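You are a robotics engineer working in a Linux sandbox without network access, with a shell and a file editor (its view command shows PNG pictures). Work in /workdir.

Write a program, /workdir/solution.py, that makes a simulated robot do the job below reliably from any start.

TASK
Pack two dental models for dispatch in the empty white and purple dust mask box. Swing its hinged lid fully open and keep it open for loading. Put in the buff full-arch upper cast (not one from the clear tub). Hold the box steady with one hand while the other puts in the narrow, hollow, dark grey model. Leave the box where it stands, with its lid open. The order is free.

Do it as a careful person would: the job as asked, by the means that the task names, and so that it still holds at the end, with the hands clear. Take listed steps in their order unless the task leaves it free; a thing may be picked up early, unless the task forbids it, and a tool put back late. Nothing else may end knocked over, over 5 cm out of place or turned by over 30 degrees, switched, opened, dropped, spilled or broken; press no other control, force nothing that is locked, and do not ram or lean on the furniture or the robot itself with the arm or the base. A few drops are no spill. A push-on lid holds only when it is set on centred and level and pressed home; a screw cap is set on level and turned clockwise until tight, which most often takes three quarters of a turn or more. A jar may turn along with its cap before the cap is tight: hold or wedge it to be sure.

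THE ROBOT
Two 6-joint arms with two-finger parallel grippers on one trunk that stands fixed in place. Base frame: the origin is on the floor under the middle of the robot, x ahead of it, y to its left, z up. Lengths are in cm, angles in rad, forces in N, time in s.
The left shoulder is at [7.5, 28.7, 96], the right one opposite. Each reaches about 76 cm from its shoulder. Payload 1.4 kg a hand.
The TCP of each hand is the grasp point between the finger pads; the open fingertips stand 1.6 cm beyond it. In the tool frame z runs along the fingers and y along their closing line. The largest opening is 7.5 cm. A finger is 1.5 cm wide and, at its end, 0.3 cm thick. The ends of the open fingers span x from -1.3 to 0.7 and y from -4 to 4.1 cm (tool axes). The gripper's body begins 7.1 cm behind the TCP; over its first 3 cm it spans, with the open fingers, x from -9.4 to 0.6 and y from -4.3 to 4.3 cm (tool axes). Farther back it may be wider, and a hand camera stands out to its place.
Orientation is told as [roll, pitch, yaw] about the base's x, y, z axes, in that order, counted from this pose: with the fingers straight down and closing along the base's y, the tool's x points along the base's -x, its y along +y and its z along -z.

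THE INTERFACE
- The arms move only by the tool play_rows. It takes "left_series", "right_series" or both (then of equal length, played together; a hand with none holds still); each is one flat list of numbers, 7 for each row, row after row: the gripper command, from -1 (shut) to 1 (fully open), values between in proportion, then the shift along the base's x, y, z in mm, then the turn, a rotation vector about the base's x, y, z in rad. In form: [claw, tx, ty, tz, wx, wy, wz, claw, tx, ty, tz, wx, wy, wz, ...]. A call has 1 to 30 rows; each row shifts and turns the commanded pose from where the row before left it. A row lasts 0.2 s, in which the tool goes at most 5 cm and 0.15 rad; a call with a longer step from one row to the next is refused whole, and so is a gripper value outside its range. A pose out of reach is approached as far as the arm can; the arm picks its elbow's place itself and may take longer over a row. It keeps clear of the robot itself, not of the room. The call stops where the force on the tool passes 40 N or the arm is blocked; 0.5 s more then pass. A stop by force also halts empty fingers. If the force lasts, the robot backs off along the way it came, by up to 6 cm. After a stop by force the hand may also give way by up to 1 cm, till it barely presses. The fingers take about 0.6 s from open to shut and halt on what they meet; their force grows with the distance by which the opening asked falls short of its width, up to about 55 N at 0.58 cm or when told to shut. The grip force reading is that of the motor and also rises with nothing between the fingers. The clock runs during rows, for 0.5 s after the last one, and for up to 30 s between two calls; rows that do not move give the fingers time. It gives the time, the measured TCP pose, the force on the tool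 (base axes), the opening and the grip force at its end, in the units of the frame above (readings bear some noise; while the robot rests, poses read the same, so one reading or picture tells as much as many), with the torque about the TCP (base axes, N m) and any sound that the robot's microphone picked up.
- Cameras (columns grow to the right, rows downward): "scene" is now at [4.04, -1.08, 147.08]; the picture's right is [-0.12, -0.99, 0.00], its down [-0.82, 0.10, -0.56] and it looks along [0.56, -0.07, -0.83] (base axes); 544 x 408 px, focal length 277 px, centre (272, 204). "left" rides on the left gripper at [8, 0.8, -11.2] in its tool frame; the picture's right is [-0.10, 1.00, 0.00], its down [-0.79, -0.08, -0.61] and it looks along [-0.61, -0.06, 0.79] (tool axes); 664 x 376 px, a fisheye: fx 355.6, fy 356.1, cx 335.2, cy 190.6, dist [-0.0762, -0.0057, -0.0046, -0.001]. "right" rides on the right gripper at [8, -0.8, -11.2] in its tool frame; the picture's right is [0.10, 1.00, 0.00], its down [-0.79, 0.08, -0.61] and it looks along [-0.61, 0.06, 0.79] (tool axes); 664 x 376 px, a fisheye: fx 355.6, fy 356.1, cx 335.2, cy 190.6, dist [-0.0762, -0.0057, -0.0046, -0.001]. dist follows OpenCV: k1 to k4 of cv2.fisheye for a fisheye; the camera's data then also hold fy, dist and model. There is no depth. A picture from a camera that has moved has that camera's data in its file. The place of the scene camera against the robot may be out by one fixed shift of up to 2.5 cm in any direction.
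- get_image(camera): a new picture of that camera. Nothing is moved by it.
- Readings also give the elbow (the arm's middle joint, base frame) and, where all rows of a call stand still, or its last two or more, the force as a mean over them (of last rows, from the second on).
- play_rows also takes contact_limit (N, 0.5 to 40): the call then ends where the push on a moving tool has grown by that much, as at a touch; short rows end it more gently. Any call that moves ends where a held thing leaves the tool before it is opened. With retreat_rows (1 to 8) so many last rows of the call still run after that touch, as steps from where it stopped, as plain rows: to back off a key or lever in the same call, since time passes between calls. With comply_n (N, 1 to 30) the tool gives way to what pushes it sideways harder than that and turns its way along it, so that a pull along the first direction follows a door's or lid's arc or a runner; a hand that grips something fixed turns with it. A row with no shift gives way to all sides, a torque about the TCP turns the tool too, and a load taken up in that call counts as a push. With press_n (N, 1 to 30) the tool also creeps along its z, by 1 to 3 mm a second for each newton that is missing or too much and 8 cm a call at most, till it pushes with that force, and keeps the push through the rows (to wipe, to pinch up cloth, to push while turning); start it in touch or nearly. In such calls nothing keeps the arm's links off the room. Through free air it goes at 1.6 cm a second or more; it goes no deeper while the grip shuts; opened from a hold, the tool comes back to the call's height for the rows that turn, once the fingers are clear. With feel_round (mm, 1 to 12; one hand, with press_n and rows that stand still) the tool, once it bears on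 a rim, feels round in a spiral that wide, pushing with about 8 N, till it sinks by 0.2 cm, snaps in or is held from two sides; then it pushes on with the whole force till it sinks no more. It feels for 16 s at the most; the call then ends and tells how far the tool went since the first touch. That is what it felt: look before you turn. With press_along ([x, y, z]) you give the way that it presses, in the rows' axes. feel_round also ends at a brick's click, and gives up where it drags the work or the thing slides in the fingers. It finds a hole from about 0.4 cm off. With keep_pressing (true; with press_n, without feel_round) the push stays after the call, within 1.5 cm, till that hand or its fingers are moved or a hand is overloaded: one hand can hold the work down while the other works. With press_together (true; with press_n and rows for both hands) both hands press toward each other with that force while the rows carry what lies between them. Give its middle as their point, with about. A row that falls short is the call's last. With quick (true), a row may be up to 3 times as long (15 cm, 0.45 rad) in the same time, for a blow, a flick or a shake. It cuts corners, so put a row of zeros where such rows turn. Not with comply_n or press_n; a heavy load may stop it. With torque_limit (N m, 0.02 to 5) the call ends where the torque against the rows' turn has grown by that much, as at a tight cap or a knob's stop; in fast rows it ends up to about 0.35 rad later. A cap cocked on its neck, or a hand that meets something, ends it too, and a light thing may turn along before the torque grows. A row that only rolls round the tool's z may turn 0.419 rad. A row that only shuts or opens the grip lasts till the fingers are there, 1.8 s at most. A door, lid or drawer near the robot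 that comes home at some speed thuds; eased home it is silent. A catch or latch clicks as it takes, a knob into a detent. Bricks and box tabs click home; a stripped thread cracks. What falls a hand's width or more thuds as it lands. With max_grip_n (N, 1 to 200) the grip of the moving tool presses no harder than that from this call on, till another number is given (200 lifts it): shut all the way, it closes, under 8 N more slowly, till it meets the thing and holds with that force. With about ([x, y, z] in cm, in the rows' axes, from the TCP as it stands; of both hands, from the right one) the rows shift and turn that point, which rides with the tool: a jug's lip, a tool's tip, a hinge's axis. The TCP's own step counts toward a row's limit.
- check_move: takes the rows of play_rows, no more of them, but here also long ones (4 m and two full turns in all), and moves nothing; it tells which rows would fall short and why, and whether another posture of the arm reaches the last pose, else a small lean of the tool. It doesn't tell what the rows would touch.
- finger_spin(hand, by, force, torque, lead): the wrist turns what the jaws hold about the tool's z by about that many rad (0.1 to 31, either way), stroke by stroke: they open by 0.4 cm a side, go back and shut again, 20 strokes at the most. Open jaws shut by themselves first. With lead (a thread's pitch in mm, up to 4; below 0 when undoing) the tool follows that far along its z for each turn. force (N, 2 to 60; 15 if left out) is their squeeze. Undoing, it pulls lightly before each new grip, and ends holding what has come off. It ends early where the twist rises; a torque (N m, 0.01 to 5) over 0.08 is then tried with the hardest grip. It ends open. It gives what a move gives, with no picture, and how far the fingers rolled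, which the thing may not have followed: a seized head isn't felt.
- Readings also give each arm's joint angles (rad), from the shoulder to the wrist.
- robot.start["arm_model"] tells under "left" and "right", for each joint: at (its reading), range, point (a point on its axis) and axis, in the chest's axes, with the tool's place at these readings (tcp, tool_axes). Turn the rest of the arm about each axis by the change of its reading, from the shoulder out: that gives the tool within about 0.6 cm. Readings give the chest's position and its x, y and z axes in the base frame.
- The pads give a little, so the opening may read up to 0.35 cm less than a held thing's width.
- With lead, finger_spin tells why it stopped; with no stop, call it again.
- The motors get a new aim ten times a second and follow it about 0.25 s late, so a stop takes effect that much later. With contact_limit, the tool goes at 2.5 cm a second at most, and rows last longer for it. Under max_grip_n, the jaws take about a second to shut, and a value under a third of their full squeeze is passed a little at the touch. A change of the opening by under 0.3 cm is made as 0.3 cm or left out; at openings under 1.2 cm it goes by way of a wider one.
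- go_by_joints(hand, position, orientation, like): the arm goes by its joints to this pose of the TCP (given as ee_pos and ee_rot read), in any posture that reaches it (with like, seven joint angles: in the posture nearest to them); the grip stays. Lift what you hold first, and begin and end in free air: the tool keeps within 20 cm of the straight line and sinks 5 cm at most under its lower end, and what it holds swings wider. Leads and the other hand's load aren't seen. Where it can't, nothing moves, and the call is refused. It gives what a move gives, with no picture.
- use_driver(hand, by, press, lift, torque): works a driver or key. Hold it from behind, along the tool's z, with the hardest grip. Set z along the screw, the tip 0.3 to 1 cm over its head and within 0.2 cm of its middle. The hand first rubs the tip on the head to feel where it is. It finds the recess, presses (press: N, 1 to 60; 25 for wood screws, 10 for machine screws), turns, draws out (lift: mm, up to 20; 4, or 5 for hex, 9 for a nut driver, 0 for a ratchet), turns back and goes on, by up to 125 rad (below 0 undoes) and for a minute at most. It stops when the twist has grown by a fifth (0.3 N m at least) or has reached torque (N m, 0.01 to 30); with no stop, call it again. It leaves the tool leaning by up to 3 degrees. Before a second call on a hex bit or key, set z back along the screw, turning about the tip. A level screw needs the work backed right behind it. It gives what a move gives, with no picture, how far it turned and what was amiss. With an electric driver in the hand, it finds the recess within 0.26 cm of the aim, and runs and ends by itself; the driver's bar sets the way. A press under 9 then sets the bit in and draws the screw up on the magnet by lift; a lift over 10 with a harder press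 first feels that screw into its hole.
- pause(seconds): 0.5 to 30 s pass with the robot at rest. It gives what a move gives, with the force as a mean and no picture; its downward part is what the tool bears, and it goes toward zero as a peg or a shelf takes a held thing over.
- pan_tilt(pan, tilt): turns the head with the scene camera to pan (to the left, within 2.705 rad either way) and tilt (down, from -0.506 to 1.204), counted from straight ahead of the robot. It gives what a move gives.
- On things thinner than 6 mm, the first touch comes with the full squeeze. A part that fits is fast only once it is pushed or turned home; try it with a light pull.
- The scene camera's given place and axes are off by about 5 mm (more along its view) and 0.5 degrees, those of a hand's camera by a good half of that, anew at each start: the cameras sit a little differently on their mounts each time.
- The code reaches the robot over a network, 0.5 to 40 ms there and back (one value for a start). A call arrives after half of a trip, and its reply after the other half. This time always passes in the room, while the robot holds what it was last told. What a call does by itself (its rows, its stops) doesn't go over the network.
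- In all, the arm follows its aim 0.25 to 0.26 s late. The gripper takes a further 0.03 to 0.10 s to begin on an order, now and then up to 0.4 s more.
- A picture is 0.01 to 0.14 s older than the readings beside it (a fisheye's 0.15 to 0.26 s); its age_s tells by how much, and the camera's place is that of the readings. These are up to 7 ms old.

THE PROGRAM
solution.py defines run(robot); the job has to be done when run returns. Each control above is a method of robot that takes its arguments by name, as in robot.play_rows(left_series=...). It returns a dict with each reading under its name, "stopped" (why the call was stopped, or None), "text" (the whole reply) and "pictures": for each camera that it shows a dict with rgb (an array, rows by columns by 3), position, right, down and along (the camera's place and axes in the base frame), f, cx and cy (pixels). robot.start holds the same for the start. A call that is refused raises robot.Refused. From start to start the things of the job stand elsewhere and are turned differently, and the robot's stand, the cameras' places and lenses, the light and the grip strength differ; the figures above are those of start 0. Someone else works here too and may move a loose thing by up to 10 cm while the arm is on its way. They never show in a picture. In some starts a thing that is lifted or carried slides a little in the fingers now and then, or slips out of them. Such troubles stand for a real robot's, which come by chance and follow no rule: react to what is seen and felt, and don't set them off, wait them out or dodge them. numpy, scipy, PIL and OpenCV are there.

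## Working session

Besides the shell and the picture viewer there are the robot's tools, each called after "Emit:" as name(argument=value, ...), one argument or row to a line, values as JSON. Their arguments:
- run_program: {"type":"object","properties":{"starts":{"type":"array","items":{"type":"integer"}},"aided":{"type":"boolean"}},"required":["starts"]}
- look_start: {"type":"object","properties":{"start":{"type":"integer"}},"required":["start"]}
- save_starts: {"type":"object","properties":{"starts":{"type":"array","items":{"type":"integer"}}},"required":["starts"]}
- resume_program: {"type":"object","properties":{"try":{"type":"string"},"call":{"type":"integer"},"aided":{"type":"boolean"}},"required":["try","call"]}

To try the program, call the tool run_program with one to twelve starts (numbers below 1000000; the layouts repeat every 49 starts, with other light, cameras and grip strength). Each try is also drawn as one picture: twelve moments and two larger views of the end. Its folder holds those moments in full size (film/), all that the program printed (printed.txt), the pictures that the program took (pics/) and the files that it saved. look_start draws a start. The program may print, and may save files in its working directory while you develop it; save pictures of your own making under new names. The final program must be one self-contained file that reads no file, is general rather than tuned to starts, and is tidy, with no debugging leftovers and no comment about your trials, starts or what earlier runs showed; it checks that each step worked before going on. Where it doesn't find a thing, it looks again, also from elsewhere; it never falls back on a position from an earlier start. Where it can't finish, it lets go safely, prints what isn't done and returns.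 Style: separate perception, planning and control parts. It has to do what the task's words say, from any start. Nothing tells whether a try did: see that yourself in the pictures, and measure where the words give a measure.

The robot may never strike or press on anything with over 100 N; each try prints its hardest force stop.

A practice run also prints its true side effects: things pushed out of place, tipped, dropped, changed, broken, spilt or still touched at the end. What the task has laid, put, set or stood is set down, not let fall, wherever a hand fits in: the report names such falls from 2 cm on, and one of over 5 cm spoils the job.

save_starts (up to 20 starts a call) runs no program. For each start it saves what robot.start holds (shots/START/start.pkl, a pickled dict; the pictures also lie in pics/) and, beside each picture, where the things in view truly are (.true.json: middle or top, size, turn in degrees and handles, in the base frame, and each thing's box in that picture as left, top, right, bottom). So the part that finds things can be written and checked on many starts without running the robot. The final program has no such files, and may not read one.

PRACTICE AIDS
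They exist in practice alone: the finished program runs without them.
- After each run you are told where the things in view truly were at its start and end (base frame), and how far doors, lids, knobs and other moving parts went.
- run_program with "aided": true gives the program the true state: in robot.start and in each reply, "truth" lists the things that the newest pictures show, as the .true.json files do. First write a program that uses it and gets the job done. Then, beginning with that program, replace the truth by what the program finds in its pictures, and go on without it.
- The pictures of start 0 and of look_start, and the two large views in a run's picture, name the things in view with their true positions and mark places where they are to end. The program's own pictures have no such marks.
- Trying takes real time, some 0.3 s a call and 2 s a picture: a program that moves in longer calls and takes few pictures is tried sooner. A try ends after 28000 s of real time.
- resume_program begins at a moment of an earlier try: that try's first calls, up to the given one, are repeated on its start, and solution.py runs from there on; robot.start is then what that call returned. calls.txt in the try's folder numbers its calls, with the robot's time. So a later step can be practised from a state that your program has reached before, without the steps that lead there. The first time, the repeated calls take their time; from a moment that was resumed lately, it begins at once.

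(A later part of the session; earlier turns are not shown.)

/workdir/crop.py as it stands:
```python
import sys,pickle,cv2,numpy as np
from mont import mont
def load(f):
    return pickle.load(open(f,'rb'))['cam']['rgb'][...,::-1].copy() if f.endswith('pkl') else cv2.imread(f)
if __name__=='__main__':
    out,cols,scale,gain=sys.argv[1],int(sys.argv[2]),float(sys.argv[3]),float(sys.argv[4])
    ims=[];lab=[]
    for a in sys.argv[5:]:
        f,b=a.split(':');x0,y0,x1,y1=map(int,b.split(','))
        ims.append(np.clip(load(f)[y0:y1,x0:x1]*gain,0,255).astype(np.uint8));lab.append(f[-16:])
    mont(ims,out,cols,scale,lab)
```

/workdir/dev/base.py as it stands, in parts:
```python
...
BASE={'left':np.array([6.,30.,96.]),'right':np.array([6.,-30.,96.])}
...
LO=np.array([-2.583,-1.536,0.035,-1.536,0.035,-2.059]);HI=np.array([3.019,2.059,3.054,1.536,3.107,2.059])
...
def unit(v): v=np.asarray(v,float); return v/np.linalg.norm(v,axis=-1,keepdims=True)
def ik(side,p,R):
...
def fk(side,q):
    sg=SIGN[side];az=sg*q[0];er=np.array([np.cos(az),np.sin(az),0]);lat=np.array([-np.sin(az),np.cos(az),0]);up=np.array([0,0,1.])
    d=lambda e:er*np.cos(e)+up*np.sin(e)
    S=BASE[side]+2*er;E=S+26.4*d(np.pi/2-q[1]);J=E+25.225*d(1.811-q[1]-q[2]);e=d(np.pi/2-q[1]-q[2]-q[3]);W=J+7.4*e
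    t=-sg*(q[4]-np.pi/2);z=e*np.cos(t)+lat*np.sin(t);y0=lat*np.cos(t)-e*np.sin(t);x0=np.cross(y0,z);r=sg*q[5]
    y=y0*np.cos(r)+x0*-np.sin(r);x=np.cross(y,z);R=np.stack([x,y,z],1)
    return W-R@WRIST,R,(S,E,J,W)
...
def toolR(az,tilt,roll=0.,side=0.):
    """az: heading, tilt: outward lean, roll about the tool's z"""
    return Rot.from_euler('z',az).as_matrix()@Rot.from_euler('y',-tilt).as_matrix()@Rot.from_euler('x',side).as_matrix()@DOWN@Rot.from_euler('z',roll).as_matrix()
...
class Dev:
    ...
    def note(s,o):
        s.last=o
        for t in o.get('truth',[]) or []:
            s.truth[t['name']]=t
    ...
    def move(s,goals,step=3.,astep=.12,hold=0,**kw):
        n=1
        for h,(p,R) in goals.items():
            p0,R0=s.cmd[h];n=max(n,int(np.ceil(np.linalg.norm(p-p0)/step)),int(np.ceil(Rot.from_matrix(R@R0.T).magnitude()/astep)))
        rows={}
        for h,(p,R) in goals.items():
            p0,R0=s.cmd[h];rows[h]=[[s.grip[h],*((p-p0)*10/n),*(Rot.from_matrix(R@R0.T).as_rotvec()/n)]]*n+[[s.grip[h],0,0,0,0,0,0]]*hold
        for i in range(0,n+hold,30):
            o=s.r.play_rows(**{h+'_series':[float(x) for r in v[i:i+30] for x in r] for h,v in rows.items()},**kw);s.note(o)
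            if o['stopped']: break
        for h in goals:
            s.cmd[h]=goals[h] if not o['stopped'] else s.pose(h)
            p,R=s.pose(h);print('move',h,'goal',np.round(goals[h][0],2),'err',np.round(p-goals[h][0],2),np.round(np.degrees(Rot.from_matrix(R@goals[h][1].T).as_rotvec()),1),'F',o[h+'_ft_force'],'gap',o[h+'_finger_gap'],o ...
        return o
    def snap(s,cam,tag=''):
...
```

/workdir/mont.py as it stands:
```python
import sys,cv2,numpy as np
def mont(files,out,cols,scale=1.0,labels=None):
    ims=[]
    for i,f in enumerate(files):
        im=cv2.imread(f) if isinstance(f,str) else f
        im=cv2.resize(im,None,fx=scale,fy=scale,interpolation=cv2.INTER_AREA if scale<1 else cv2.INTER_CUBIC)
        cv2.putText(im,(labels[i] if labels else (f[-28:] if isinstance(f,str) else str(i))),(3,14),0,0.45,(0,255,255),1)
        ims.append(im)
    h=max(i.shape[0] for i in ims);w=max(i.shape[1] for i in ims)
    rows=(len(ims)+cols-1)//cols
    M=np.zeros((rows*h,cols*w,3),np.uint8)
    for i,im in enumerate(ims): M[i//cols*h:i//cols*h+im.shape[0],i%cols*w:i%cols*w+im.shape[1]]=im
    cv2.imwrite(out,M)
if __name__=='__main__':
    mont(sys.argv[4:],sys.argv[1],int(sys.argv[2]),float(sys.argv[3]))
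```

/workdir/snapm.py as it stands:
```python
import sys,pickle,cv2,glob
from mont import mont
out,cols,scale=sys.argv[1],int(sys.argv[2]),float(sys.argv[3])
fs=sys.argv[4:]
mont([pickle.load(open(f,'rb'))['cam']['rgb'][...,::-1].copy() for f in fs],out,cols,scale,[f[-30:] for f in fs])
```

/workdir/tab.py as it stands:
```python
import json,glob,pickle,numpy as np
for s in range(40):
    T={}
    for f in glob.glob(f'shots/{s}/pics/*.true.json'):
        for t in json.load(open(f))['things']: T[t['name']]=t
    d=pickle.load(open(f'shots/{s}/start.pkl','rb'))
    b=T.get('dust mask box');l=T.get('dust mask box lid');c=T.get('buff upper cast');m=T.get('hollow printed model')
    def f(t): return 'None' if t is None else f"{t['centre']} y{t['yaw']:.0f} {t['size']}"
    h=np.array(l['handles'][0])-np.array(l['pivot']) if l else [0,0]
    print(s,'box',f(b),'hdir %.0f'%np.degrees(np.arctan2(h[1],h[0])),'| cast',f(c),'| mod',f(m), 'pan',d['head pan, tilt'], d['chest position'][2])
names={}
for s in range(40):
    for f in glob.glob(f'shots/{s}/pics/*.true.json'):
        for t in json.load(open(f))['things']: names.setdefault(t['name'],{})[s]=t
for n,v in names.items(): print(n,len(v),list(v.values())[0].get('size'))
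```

View /workdir/v/m.png

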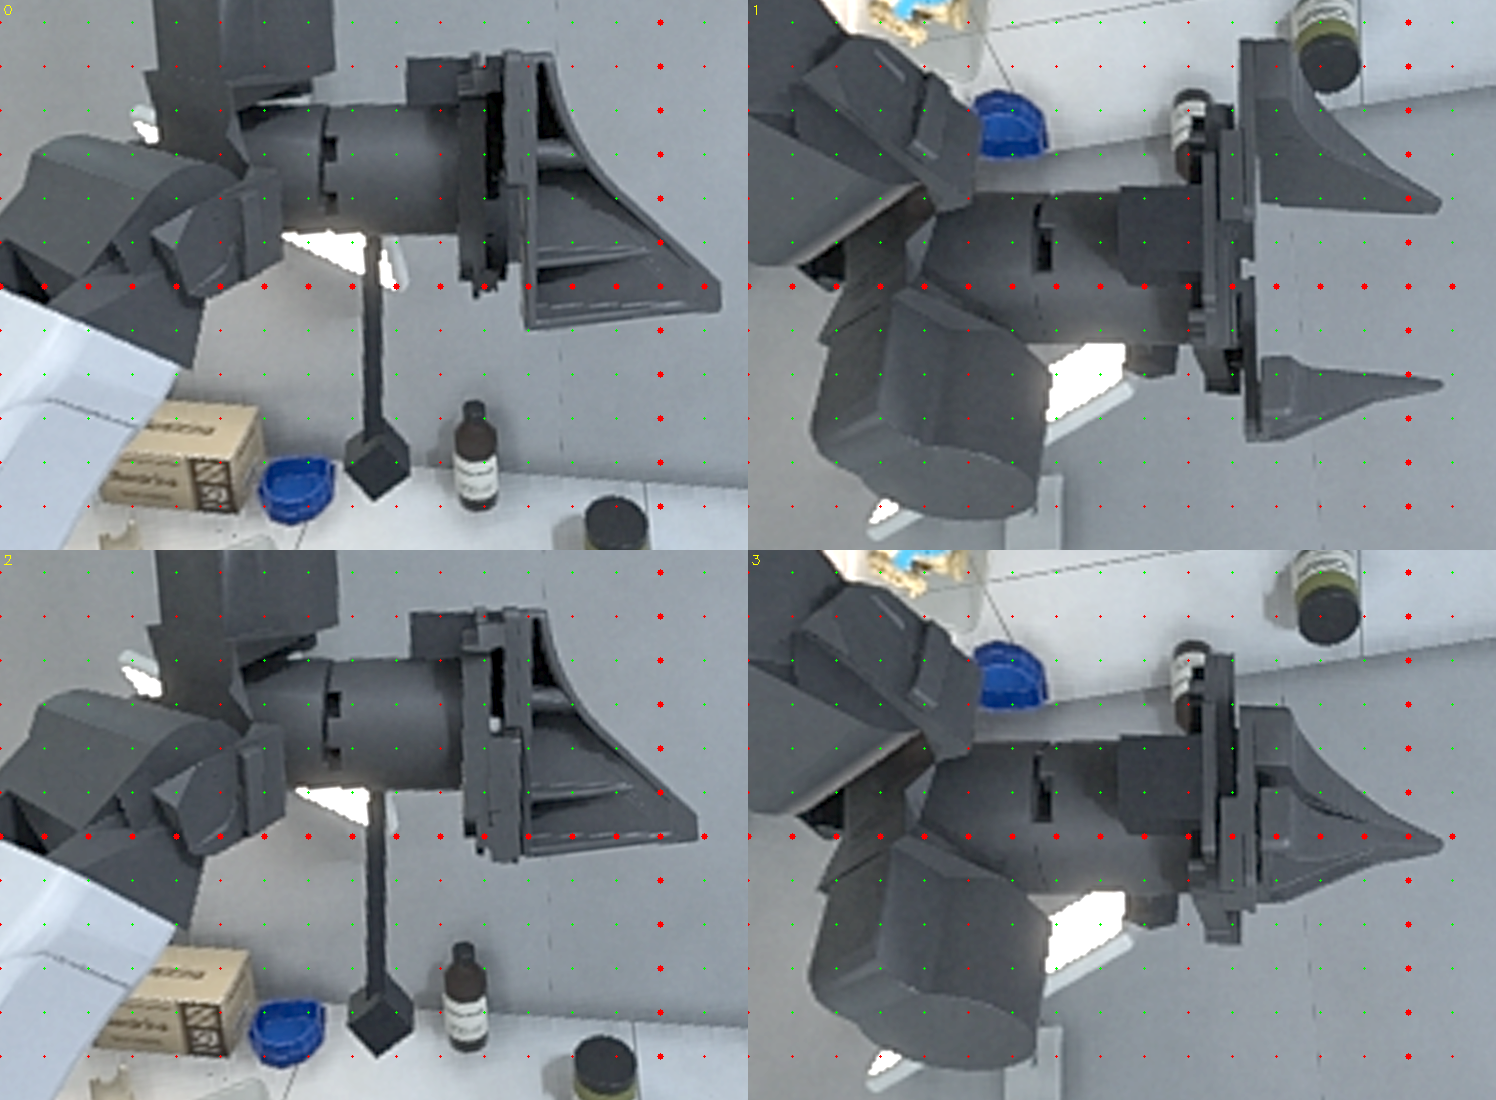

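View /workdir/v/m2.png

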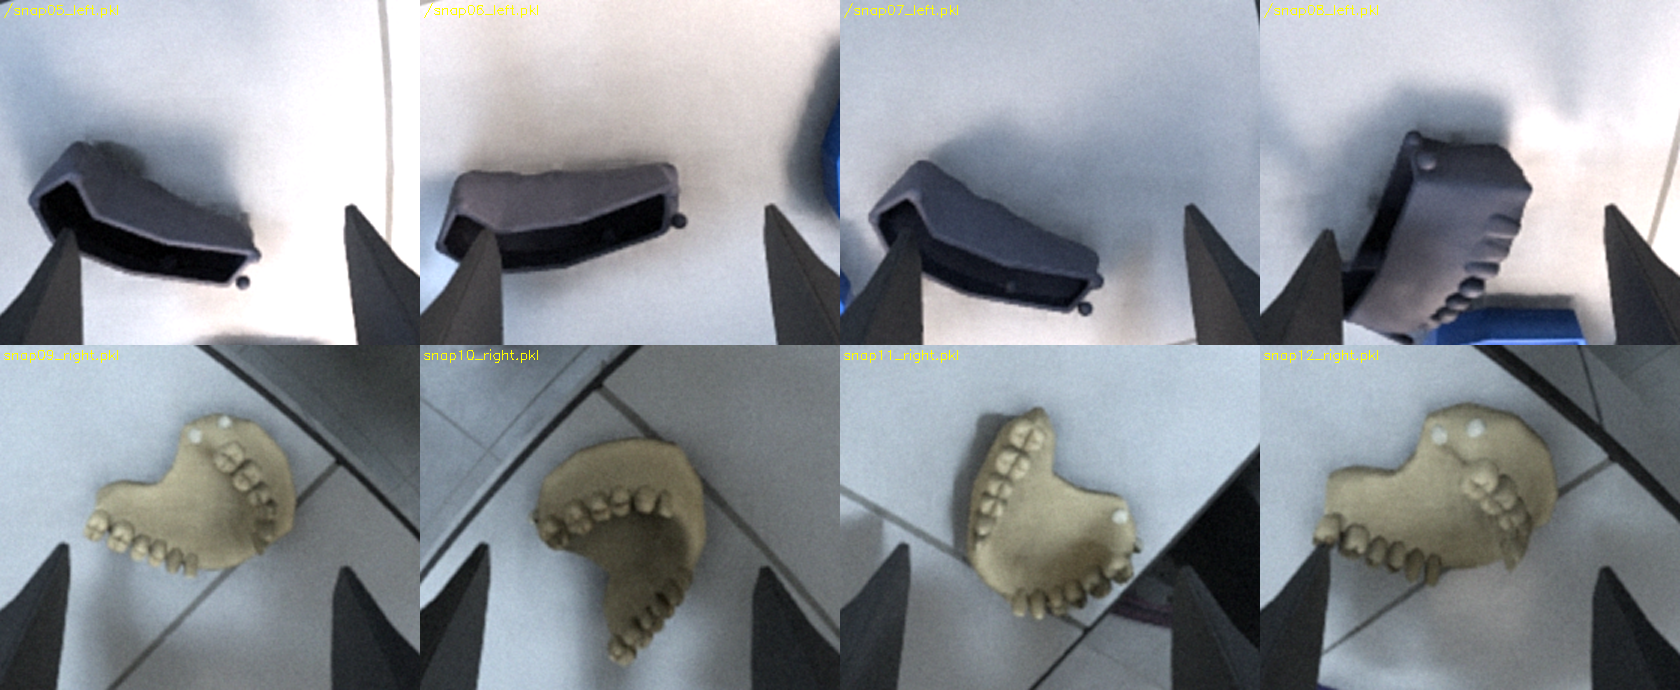

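```bash
cd /workdir; cat > dev/x3.py <<'E'
def run(robot):
    d=Dev(robot)
    d.note(robot.pan_tilt(pan=0,tilt=.85))
    b=d.truth['dust mask box'];Rb=Rot.from_euler('z',b['yaw'],degrees=True).as_matrix();ob=np.array([*b['centre'][:2],74])
    B=lambda *p:Rb@np.array(p,float)+ob
    n=Rb[:,1];az=np.arctan2(n[1],n[0]);h='left' if az<0.2 else 'right'
    R=toolR(az,1.05)
    L=lambda *p:(B(*p)-R@[-1,0,1.6],R)
    d.grip[h]=-1
    d.move({h:L(0,-9,18)})
    d.move({h:L(0,-6.5,4.)},hold=2)
    def tip(y,zz,step=.15,**kw):
        d.move({h:L(0,y,zz)},step=step,**kw)
        d.snap(h);b=d.truth['dust mask box'];print('   ',b['centre'],b['yaw'],b['tilt'],d.truth['dust mask box lid']['now'])
    for y,z in((-4.6,6),(-3.8,7),(-3.2,7.7),(-2.6,8.4),(-2,9.1),(-1.4,10)): tip(y,z)
E
cat dev/base.py dev/x3.py > solution.py; sed -i "s/print('move'/0 and print('move'/" solution.py
```

```text
(no output)
```

Emit:
run_program(
  starts=[28,29,39],
  aided=true,
)

```text
start 28: the program ran to its end; ended at 20 s after 15 calls; force stops 0; side effects: mask box top lid is still touched; picture: runs/010_start28/film.png
truly, at the start (base frame, cm): dust mask box lid middle [61.0, 4.0, 80.9], turned to -0.0 degrees (shut 0.0, open 110.0); buff upper cast middle [39.0, -7.7, 75.4], turned -5.0 degrees; dust mask box middle [61.0, 4.0, 77.4], turned -90.0 degrees; hollow printed model middle [43.3, 26.1, 75.4], turned 135.0 degrees; small base former middle [54.2, 28.7, 75.6], turned -90.0 degrees; white cast scrap middle [59.2, 35.6, 76.7], turned -66.0 degrees
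truly, at the end (base frame, cm): dust mask box lid middle [63.0, 4.0, 82.0], turned to 13.6 degrees (shut 0.0, open 110.0); buff upper cast middle [39.0, -7.7, 75.4], turned -5.0 degrees; dust mask box middle [62.9, 4.0, 77.4], turned -90.0 degrees; hollow printed model middle [43.3, 26.1, 75.4], turned 135.0 degrees; pumice jar lid middle [79.0, -1.0, 81.1], turned -90.0 degrees; pumice jar middle [79.0, -1.0, 77.7], turned -90.0 degrees; small base former middle [54.2, 28.7, 75.6], turned -90.0 degrees; yellow cast scrap middle [64.5, 32.4, 77.8], turned -130.0 degrees; yellow upper cast middle [63.5, 33.3, 75.7], turned 33.0 degrees; yellow cast scrap middle [62.8, 34.5, 77.4], turned -121.0 degrees; white cast scrap middle [59.2, 35.6, 76.7], turned -66.0 degrees; separator bottle middle [88.5, 15.0, 80.5], turned -90.0 degrees; separator bottle cap middle [88.5, 15.0, 86.6], turned -90.0 degrees; blue impression tray middle [65.1, 37.1, 78.2], turned 139.0 degrees; buff cast scrap middle [62.3, 36.7, 76.5], turned -144.0 degrees; clear tub middle [65.4, 36.5, 77.4], turned -148.0 degrees
truly, parts that move: dust mask box lid turns from 0 (shut) to 110 (open) degrees: -0 at the start, -0 to 13.6 on the way, 13.6 at the end
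    [61.0, 4.0, 77.4] -90.0 0 -0.0
    [61.0, 4.0, 77.4] -90.0 0 -0.0
    [61.4, 4.0, 77.4] -90.0 0 -0.0
    [61.8, 4.0, 77.4] -90.0 0 3.4
    [62.4, 4.0, 77.4] -90.0 0 8.3
    [62.9, 4.0, 77.4] -90.0 0 13.6

start 29: the program ran to its end; ended at 19 s after 15 calls; force stops 0; side effects: none; picture: runs/010_start29/film.png
truly, at the start (base frame, cm): dust mask box lid middle [50.1, 1.5, 80.9], turned to -0.0 degrees (shut 0.0, open 110.0); buff upper cast middle [47.7, -31.7, 75.4], turned 9.0 degrees; dust mask box middle [50.1, 1.5, 77.4], turned -81.0 degrees; hollow printed model middle [58.3, 19.6, 75.4], turned -86.0 degrees; small base former middle [54.2, 28.8, 75.6], turned -90.0 degrees; white cast scrap middle [59.2, 35.6, 76.7], turned -66.0 degrees
truly, at the end (base frame, cm): dust mask box lid middle [50.1, 1.5, 80.9], turned to -0.0 degrees (shut 0.0, open 110.0); buff upper cast middle [47.7, -31.7, 75.4], turned 9.0 degrees; dust mask box middle [50.1, 1.5, 77.4], turned -81.0 degrees; hollow printed model middle [58.3, 19.6, 75.4], turned -86.0 degrees; small base former middle [54.2, 28.8, 75.6], turned -90.0 degrees; white cast scrap middle [59.2, 35.6, 76.7], turned -66.0 degrees; yellow cast scrap middle [64.5, 32.4, 77.8], turned -130.0 degrees; pumice jar lid middle [79.0, -1.0, 81.1], turned -90.0 degrees; yellow cast scrap middle [62.7, 34.6, 77.4], turned -121.0 degrees
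truly, parts that move: dust mask box lid turns from 0 (shut) to 110 (open) degrees: -0 at the start, -0 to -0 on the way, -0 at the end
    [50.1, 1.5, 77.4] -81.0 0 -0.0
    [50.1, 1.5, 77.4] -81.0 0 -0.0
    [50.1, 1.5, 77.4] -81.0 0 -0.0
    [50.1, 1.5, 77.4] -81.0 0 -0.0
    [50.1, 1.5, 77.4] -81.0 0 -0.0
    [50.1, 1.5, 77.4] -81.0 0 -0.0

start 39: the program ran to its end; ended at 20 s after 15 calls; force stops 0; side effects: none; picture: runs/010_start39/film.png
truly, at the start (base frame, cm): dust mask box lid middle [56.7, -1.2, 80.9], turned to -0.0 degrees (shut 0.0, open 110.0); buff upper cast middle [35.3, -12.7, 75.4], turned -108.0 degrees; dust mask box middle [56.7, -1.2, 77.4], turned -103.0 degrees; hollow printed model middle [36.6, 20.0, 75.4], turned 46.0 degrees; small base former middle [49.2, 28.8, 75.6], turned -90.0 degrees; white cast scrap middle [54.2, 35.6, 76.7], turned -66.0 degrees; yellow cast scrap middle [59.5, 32.4, 77.8], turned -130.0 degrees; yellow cast scrap middle [57.8, 34.5, 77.4], turned -121.0 degrees; yellow upper cast middle [58.5, 33.3, 75.7], turned 33.0 degrees; blue impression tray middle [60.1, 37.1, 78.2], turned 139.0 degrees; yellow cast scrap middle [57.2, 39.4, 77.2], turned -146.0 degrees; yellow cast scrap middle [59.1, 39.4, 78.4], turned -157.0 degrees; clear tub middle [60.4, 36.5, 77.4], turned -148.0 degrees
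truly, at the end (base frame, cm): dust mask box lid middle [58.6, -1.6, 80.9], turned to -0.0 degrees (shut 0.0, open 110.0); buff upper cast middle [35.3, -12.7, 75.4], turned -108.0 degrees; dust mask box middle [58.6, -1.6, 77.4], turned -104.0 degrees; hollow printed model middle [36.6, 20.0, 75.4], turned 46.0 degrees; pumice jar lid middle [74.0, -1.0, 81.1], turned -90.0 degrees; pumice jar middle [74.0, -1.0, 77.7], turned -90.0 degrees; small base former middle [49.2, 28.8, 75.6], turned -90.0 degrees; separator bottle middle [83.5, 15.0, 80.5], turned -90.0 degrees; separator bottle cap middle [83.5, 15.0, 86.6], turned -90.0 degrees; yellow upper cast middle [58.5, 33.3, 75.7], turned 33.0 degrees; white cast scrap middle [54.2, 35.6, 76.7], turned -66.0 degrees; clear tub middle [60.4, 36.5, 77.4], turned -148.0 degrees; yellow cast scrap middle [57.2, 39.4, 77.2], turned -146.0 degrees
truly, parts that move: dust mask box lid turns from 0 (shut) to 110 (open) degrees: -0 at the start, -0 to -0 on the way, -0 at the end
    [56.7, -1.2, 77.4] -103.0 0 -0.0
    [57.0, -1.3, 77.4] -103.0 0 -0.0
    [57.5, -1.4, 77.4] -103.0 0 -0.0
    [58.1, -1.5, 77.4] -103.0 0 -0.0
    [58.5, -1.6, 77.4] -103.0 0 0.0
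    [58.6, -1.6, 77.4] -104.0 0 -0.0
```

```bash
cd /workdir; cat >> dev/base.py <<'E'
def jmove(d,goals,hold=1,log=None):
    qs={h:(ik(h,*d.cmd[h])[0],ik(h,*g)[0]) for h,g in goals.items()}
    n=2
    while True:
        rows={};ok=True
        for h,(a,b) in qs.items():
            P=[fk(h,a+(b-a)*t)[:2] for t in np.linspace(0,1,n+1)]
            rows[h]=[[d.grip[h],*((q[0]-p[0])*10),*Rot.from_matrix(q[1]@p[1].T).as_rotvec()] for p,q in zip(P,P[1:])]
            r=np.array(rows[h]);ok&=np.linalg.norm(r[:,1:4],axis=1).max()<35 and np.linalg.norm(r[:,4:],axis=1).max()<.13
            rows[h]+=[[d.grip[h],0,0,0,0,0,0]]*hold
        if ok: break
        n+=1
    for i in range(0,n+hold,30):
        o=d.r.play_rows(**{h+'_series':[float(x) for r in v[i:i+30] for x in r] for h,v in rows.items()});d.note(o)
        t=o['text'].split('\n')
        extra=[l for l in t if not l.startswith(('time','left_','right_','chest','head'))]
        if extra or o['stopped']: print('NOTE',extra,o['stopped'])
    for h in goals:
        d.cmd[h]=goals[h]
        if log is not None: log.append((h,qs[h][0],qs[h][1],np.delete(o[h+'_joint angles'],2),o[h+'_ft_force']))
E
cat > dev/x6.py <<'E'
CAM=np.array([8,0,-11.2]);VIEW=np.array([-.61,0,.79])
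def run(robot):
    d=Dev(robot);rng=np.random.default_rng(int(robot.start['left_ee_pos'][0]*100));log=[]
    park={'left':(np.array([20,48,105.]),toolR(.9,.2)),'right':(np.array([20,-48,105.]),toolR(-.9,.2))}
    jmove(d,park)
    d.note(robot.pan_tilt(pan=0,tilt=.85));d.snap('scene')
    for h,name in(('left','hollow printed model'),('right','buff upper cast')):
        for tgt,N,dist,zmin in((d.truth['dust mask box']['centre'],10,(19,30),88),(d.truth[name]['centre'],10,(19,22),83.5)):
            c=np.array(tgt);k=0
            while k<N:
                az=np.arctan2(c[1]-BASE[h][1],c[0]-6)
                R=toolR(az+rng.uniform(-.7,.7),rng.uniform(-.7,.9),rng.uniform(-2,2),rng.uniform(-.6,.6))
                p=c-R@(CAM+unit(VIEW+[.25,0,.2])*rng.uniform(*dist));q,m=ik(h,p,R)
                if m<2 or (q<LO+.1).any() or (q>HI-.1).any() or p[2]<zmin or (p+R@CAM)[2]<zmin+1 or p[0]<25: continue
                if zmin<85 and np.linalg.norm(p[:2]-d.truth['dust mask box']['centre'][:2])<14: continue
                p0,R0=d.cmd[h];q0=ik(h,p0,R0)[0]
                low=min(min(a[2],(a+b@CAM)[2]) for a,b,_ in (fk(h,q0+(q-q0)*t) for t in np.linspace(0,1,15)))
                if low<83.4: continue
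                jmove(d,{h:(p,R)},log=log);d.snap(h,'_box' if zmin>85 else '_obj');k+=1
        p0,R0=d.cmd[h];d.move({h:(p0+[-3,0,6],R0)})
        jmove(d,{h:park[h]})
    pickle.dump(log,open('log.pkl','wb'))
E
cat dev/base.py dev/x6.py > solution.py; sed -i "s/print('move'/0 and print('move'/" solution.py
```

```text
(no output)
```

Emit:
run_program(
  starts=[28,5,14],
  aided=true,
)

```text
start 28: the program ran to its end; ended at 138 s after 87 calls; force stops 0; side effects: none; picture: runs/011_start28/film.png
truly, at the start (base frame, cm): dust mask box lid middle [61.0, 4.0, 80.9], turned to -0.0 degrees (shut 0.0, open 110.0); buff upper cast middle [39.0, -7.7, 75.4], turned -5.0 degrees; dust mask box middle [61.0, 4.0, 77.4], turned -90.0 degrees; hollow printed model middle [43.3, 26.1, 75.4], turned 135.0 degrees; small base former middle [54.2, 28.7, 75.6], turned -90.0 degrees; white cast scrap middle [59.2, 35.6, 76.7], turned -66.0 degrees
truly, at the end (base frame, cm): dust mask box lid middle [61.0, 4.0, 80.9], turned to -0.0 degrees (shut 0.0, open 110.0); buff upper cast middle [39.0, -7.7, 75.4], turned -5.0 degrees; dust mask box middle [61.0, 4.0, 77.4], turned -90.0 degrees; hollow printed model middle [43.3, 26.1, 75.4], turned 135.0 degrees; fine bur middle [42.0, 61.5, 75.0], turned 54.0 degrees; handpiece middle [48.4, 54.8, 75.3], turned 53.0 degrees; collet ring middle [48.8, 54.4, 75.3], turned to 0.0 degrees (shut 0.0, open 60.0)
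truly, parts that move: dust mask box lid turns from 0 (shut) to 110 (open) degrees: -0 at the start, -0 to -0 on the way, -0 at the end; collet ring turns from 0 (shut) to 60 (open) degrees: 0 at the start, 0 to 0 on the way, 0 at the end
"left joints allow a turn about the tool's z of: [3.491, -0.698]"] None
NOTE ["left joints allow a turn about the tool's z of: [2.269, -1.92]"] None
NOTE ["left joints allow a turn about the tool's z of: [3.142, -1.047]"] None
NOTE ["left joints allow a turn about the tool's z of: [3.316, -0.873]"] None
NOTE ["left joints allow a turn about the tool's z of: [3.665, -0.524]"] None
NOTE ["left joints allow a turn about the tool's z of: [3.84, -0.349]"] None
NOTE ["left joints allow a turn about the tool's z of: [2.793, -1.396]"] None
NOTE ["left joints allow a turn about the tool's z of: [1.222, -2.967]"] None
NOTE ["left joints allow a turn about the tool's z of: [1.92, -2.269]"] None
NOTE ["left joints allow a turn about the tool's z of: [2.269, -1.92]"] None
NOTE ["left joints allow a turn about the tool's z of: [2.094, -2.269]"] None
NOTE ["right joints allow a turn about the tool's z of: [2.793, -1.396]"] None
NOTE ["right joints allow a turn about the tool's z of: [1.745, -2.269]"] None
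NOTE ["right joints allow a turn about the tool's z of: [1.571, -2.443]"] None
NOTE ["right joints allow a turn about the tool's z of: [0.349, -3.84]"] None
NOTE ["right joints allow a turn about the tool's z of: [1.047, -3.142]"] None
NOTE ["right joints allow a turn about the tool's z of: [2.269, -1.92]"] None
NOTE ["right joints allow a turn about the tool's z of: [0.349, -0.698]"] None
NOTE ["right joints allow a turn about the tool's z of: [0.0, -0.698]"] None
NOTE ["right joints allow a turn about the tool's z of: [3.665, -0.524]"] None
NOTE ["right joints allow a turn about the tool's z of: [1.047, -3.142]"] None
NOTE ["right joints allow a turn about the tool's z of: [2.443, -1.745]"] None
NOTE ["right joints allow a turn about the tool's z of: [2.443, -1.745]"] None
NOTE ["right joints allow a turn about the tool's z of: [0.175, -3.84]"] None
NOTE ["right joints allow a turn about the tool's z of: [3.491, -0.524]"] None
NOTE ["right joints allow a turn about the tool's z of: [2.269, -1.92]"] None
NOTE ["right joints allow a turn about the tool's z of: [0.698, -3.491]"] None
NOTE ["right joints allow a turn about the tool's z of: [3.665, -0.349]"] None
NOTE ["right joints allow a turn about the tool's z of: [2.269, -1.92]"] None
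NOTE ["right joints allow a turn about the tool's z of: [1.745, -2.443]"] None
NOTE ["right joints allow a turn about the tool's z of: [0.175, -4.014]"] None
NOTE ["right joints allow a turn about the tool's z of: [2.269, -2.094]"] None

start 5: the program ran to its end; ended at 136 s after 87 calls; force stops 0; side effects: none; picture: runs/011_start5/film.png
truly, at the start (base frame, cm): dust mask box lid middle [59.4, -3.4, 80.9], turned to -0.0 degrees (shut 0.0, open 110.0); buff upper cast middle [40.2, -14.5, 75.4], turned -138.0 degrees; dust mask box middle [59.4, -3.4, 77.4], turned 35.0 degrees; hollow printed model middle [42.5, 24.2, 75.4], turned 168.0 degrees; small base former middle [54.2, 23.7, 75.6], turned -90.0 degrees; white cast scrap middle [59.2, 30.6, 76.7], turned -66.0 degrees; yellow cast scrap middle [62.8, 29.5, 77.4], turned -121.0 degrees; yellow cast scrap middle [64.5, 27.4, 77.8], turned -130.0 degrees; yellow upper cast middle [63.5, 28.3, 75.7], turned 33.0 degrees; blue impression tray middle [65.1, 32.1, 78.2], turned 139.0 degrees
truly, at the end (base frame, cm): dust mask box lid middle [59.4, -3.4, 80.9], turned to -0.0 degrees (shut 0.0, open 110.0); buff upper cast middle [40.2, -14.5, 75.4], turned -138.0 degrees; dust mask box middle [59.4, -3.4, 77.4], turned 35.0 degrees; hollow printed model middle [42.5, 24.2, 75.4], turned 168.0 degrees; fine bur middle [42.0, 56.5, 75.0], turned 54.0 degrees; handpiece middle [48.4, 49.8, 75.3], turned 53.0 degrees; collet ring middle [48.8, 49.4, 75.3], turned to 0.0 degrees (shut 0.0, open 60.0); premolar denture tooth middle [52.3, 53.3, 74.3], turned -40.0 degrees
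truly, parts that move: dust mask box lid turns from 0 (shut) to 110 (open) degrees: -0 at the start, -0 to -0 on the way, -0 at the end; collet ring turns from 0 (shut) to 60 (open) degrees: 0 at the start, 0 to 0 on the way, 0 at the end
eft joints allow a turn about the tool's z of: [2.793, -1.396]"] None
NOTE ["left joints allow a turn about the tool's z of: [4.189, 0.0]"] None
NOTE ["left joints allow a turn about the tool's z of: [2.269, -1.92]"] None
NOTE ["left joints allow a turn about the tool's z of: [1.571, -2.793]"] None
NOTE ["left joints allow a turn about the tool's z of: [1.745, -2.269]"] None
NOTE ["left joints allow a turn about the tool's z of: [1.571, -2.443]"] None
NOTE ["left joints allow a turn about the tool's z of: [3.316, -0.873]"] None
NOTE ["left joints allow a turn about the tool's z of: [1.047, -3.142]"] None
NOTE ["left joints allow a turn about the tool's z of: [0.175, -3.84]"] None
NOTE ["left joints allow a turn about the tool's z of: [2.269, -1.92]"] None
NOTE ["left joints allow a turn about the tool's z of: [2.094, -2.269]"] None
NOTE ["right joints allow a turn about the tool's z of: [3.142, -0.873]"] None
NOTE ["right joints allow a turn about the tool's z of: [3.665, -0.524]"] None
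NOTE ["right joints allow a turn about the tool's z of: [0.175, -3.84]"] None
NOTE ["right joints allow a turn about the tool's z of: [0.524, -3.491]"] None
NOTE ["right joints allow a turn about the tool's z of: [0.698, -1.047]"] None
NOTE ["right joints allow a turn about the tool's z of: [0.175, -4.014]"] None
NOTE ["right joints allow a turn about the tool's z of: [0.175, -1.047]"] None
NOTE ["right joints allow a turn about the tool's z of: [2.967, -1.047]"] None
NOTE ["right joints allow a turn about the tool's z of: [1.222, -2.793]"] None
NOTE ["right joints allow a turn about the tool's z of: [2.443, -1.571]"] None
NOTE ["right joints allow a turn about the tool's z of: [0.873, -3.316]"] None
NOTE ["right joints allow a turn about the tool's z of: [2.618, -1.571]"] None
NOTE ["right joints allow a turn about the tool's z of: [1.92, -2.269]"] None
NOTE ["right joints allow a turn about the tool's z of: [2.269, -1.92]"] None
NOTE ["right joints allow a turn about the tool's z of: [2.967, -1.047]"] None
NOTE ["right joints allow a turn about the tool's z of: [1.047, -3.142]"] None
NOTE ["right joints allow a turn about the tool's z of: [1.571, -2.618]"] None
NOTE ["right joints allow a turn about the tool's z of: [0.873, -3.316]"] None
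NOTE ["right joints allow a turn about the tool's z of: [1.222, -2.967]"] None
NOTE ["right joints allow a turn about the tool's z of: [1.222, -2.967]"] None
NOTE ["right joints allow a turn about the tool's z of: [2.269, -2.094]"] None

start 14: the program ran to its end; ended at 144 s after 87 calls; force stops 0; side effects: none; picture: runs/011_start14/film.png
truly, at the start (base frame, cm): dust mask box lid middle [65.9, 0.5, 80.9], turned to -0.0 degrees (shut 0.0, open 110.0); buff upper cast middle [52.3, -28.6, 75.4], turned -40.0 degrees; dust mask box middle [65.9, 0.5, 77.4], turned -51.0 degrees; hollow printed model middle [56.1, 16.6, 75.4], turned 138.0 degrees; small base former middle [59.2, 28.7, 75.6], turned -90.0 degrees
truly, at the end (base frame, cm): dust mask box lid middle [65.9, 0.5, 80.9], turned to -0.0 degrees (shut 0.0, open 110.0); buff upper cast middle [52.3, -28.6, 75.4], turned -40.0 degrees; dust mask box middle [65.9, 0.5, 77.4], turned -51.0 degrees; hollow printed model middle [56.1, 16.6, 75.4], turned 138.0 degrees; handpiece middle [53.4, 54.8, 75.3], turned 53.0 degrees
truly, parts that move: dust mask box lid turns from 0 (shut) to 110 (open) degrees: -0 at the start, -0 to -0 on the way, -0 at the end; collet ring turns from 0 (shut) to 60 (open) degrees: 0 at the start, 0 to 0 on the way, 0 at the end
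left joints allow a turn about the tool's z of: [0.524, -3.491]"] None
NOTE ["left joints allow a turn about the tool's z of: [2.269, -1.745]"] None
NOTE ["left joints allow a turn about the tool's z of: [0.524, -3.665]"] None
NOTE ["left joints allow a turn about the tool's z of: [0.698, -3.491]"] None
NOTE ["left joints allow a turn about the tool's z of: [3.142, -0.873]"] None
NOTE ["left joints allow a turn about the tool's z of: [2.269, -1.745]"] None
NOTE ["left joints allow a turn about the tool's z of: [1.396, -2.793]"] None
NOTE ["left joints allow a turn about the tool's z of: [1.571, -2.443]"] None
NOTE ["left joints allow a turn about the tool's z of: [1.745, -2.269]"] None
NOTE ["left joints allow a turn about the tool's z of: [2.094, -1.92]"] None
NOTE ["left joints allow a turn about the tool's z of: [2.094, -2.269]"] None
NOTE ["right joints allow a turn about the tool's z of: [1.047, -0.349]"] None
NOTE ["right joints allow a turn about the tool's z of: [3.142, -0.873]"] None
NOTE ["right joints allow a turn about the tool's z of: [1.396, -2.618]"] None
NOTE ["right joints allow a turn about the tool's z of: [0.873, -0.873]"] None
NOTE ["right joints allow a turn about the tool's z of: [0.873, -0.175]"] None
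NOTE ["right joints allow a turn about the tool's z of: [2.967, -1.047]"] None
NOTE ["right joints allow a turn about the tool's z of: [1.222, -2.967]"] None
NOTE ["right joints allow a turn about the tool's z of: [3.665, -0.349]"] None
NOTE ["right joints allow a turn about the tool's z of: [1.222, -2.793]"] None
NOTE ["right joints allow a turn about the tool's z of: [0.349, -1.047]"] None
NOTE ["right joints allow a turn about the tool's z of: [4.014, 0.0]"] None
NOTE ["right joints allow a turn about the tool's z of: [1.92, -2.269]"] None
NOTE ["right joints allow a turn about the tool's z of: [2.793, -1.396]"] None
NOTE ["right joints allow a turn about the tool's z of: [4.014, -0.175]"] None
NOTE ["right joints allow a turn about the tool's z of: [1.745, -2.443]"] None
NOTE ["right joints allow a turn about the tool's z of: [0.524, -3.491]"] None
NOTE ["right joints allow a turn about the tool's z of: [1.92, -2.094]"] None
NOTE ["right joints allow a turn about the tool's z of: [2.269, -1.92]"] None
NOTE ["right joints allow a turn about the tool's z of: [2.618, -1.571]"] None
NOTE ["right joints allow a turn about the tool's z of: [1.396, 0.0]"] None
NOTE ["right joints allow a turn about the tool's z of: [2.269, -2.094]"] None
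```

```bash
cd /workdir
cat > fr.py <<'E'
import pickle,numpy as np
np.set_printoptions(precision=2,suppress=True,linewidth=200)
for s in(28,5,14):
    L=pickle.load(open(f'runs/011_start{s}/log.pkl','rb'))
    for h in('left','right'):
        a=np.array([[l[1],l[2],l[3]] for l in L if l[0]==h]);dq=a[:,1]-a[:,0];e=np.degrees(a[:,2]-a[:,1])
        out=[]
        for j in range(6):
            m=np.abs(dq[:,j])>.05
            A=np.stack([np.ones(m.sum()),np.sign(dq[m,j])],1);k=np.linalg.lstsq(A,e[m,j],rcond=None)[0]
            out.append('%5.2f %5.2f (%.2f)'%(*k,np.std(e[m,j]-A@k)))
        print(s,h[0],' | '.join(out))
E
python3 fr.py; grep -hv "joints allow a turn about the tool's z of: \[[-0-9., ]*\]\"\] None$" runs/011_start*/printed.txt | head; grep -h "', \|\", " runs/011_start*/printed.txt | head -5
```

```text
28 l  0.05 -0.24 (0.08) | -0.19 -0.79 (0.16) |  0.39 -0.52 (0.28) | -0.20 -0.34 (0.23) | -0.01 -0.35 (0.14) |  0.04 -0.26 (0.14)
28 r  0.03 -0.19 (0.08) |  0.21 -0.77 (0.18) | -0.11 -0.37 (0.38) |  0.08 -0.33 (0.32) |  0.06 -0.46 (0.14) | -0.01 -0.27 (0.11)
5 l -0.00 -0.16 (0.09) |  0.00 -0.68 (0.17) |  0.24 -0.30 (0.29) | -0.08 -0.23 (0.28) |  0.06 -0.42 (0.17) | -0.04 -0.33 (0.15)
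5 r -0.05 -0.16 (0.10) |  0.06 -0.78 (0.21) |  0.03 -0.40 (0.33) | -0.01 -0.32 (0.27) |  0.04 -0.35 (0.13) | -0.09 -0.28 (0.15)
14 l  0.06 -0.16 (0.06) | -0.08 -0.80 (0.20) |  0.43 -0.37 (0.32) | -0.19 -0.22 (0.29) | -0.01 -0.39 (0.17) |  0.07 -0.33 (0.13)
14 r -0.03 -0.13 (0.09) |  0.22 -0.78 (0.22) | -0.23 -0.33 (0.41) |  0.18 -0.32 (0.29) | -0.07 -0.41 (0.14) | -0.09 -0.28 (0.12)
NOTE ["left joints allow a turn about the tool's z of: [2.094, -2.269]", "right joints allow a turn about the tool's z of: [2.269, -2.094]"] None
NOTE ["left joints allow a turn about the tool's z of: [2.094, -2.094]", "right joints allow a turn about the tool's z of: [2.269, -2.094]"] None
NOTE ["left joints allow a turn about the tool's z of: [2.094, -2.269]", "right joints allow a turn about the tool's z of: [2.269, -2.094]"] None
```

```bash
cd /workdir; cat > pu.py <<'E'
import sys,glob;sys.path.insert(0,'dev')
from base import *
from mont import mont
def chroma(rgb):
    f=cv2.GaussianBlur(rgb.astype(np.float32),(0,0),.8)+4
    L=np.log(f);a=L[...,0]-L[...,1];b=L[...,2]-L[...,1];v=f.mean(2)
    m=(v>np.percentile(v,45))&(v<235)
    return a-np.median(a[m]),b-np.median(b[m]),v/np.median(v[m])
fs=sorted(glob.glob('runs/011_start*/snap*_box.pkl'))[::7]+sorted(glob.glob('runs/011_start*/snap*scene.pkl'))
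ims=[];H=np.zeros((300,300))
for f in fs:
    rgb=pickle.load(open(f,'rb'))['cam']['rgb'];a,b,v=chroma(rgb)
    p=np.clip(np.minimum(b,3*(a+.12))/.4,0,1)
    ims.append(np.hstack([rgb[...,::-1],cv2.cvtColor((p*255).astype(np.uint8),cv2.COLOR_GRAY2BGR)]))
    H+=np.histogram2d(b.ravel(),a.ravel(),300,[[-1.5,1.5]]*2)[0]
mont(ims,'v/m.png',3,.42)
E
python3 pu.py
```

```text
(no output)
```

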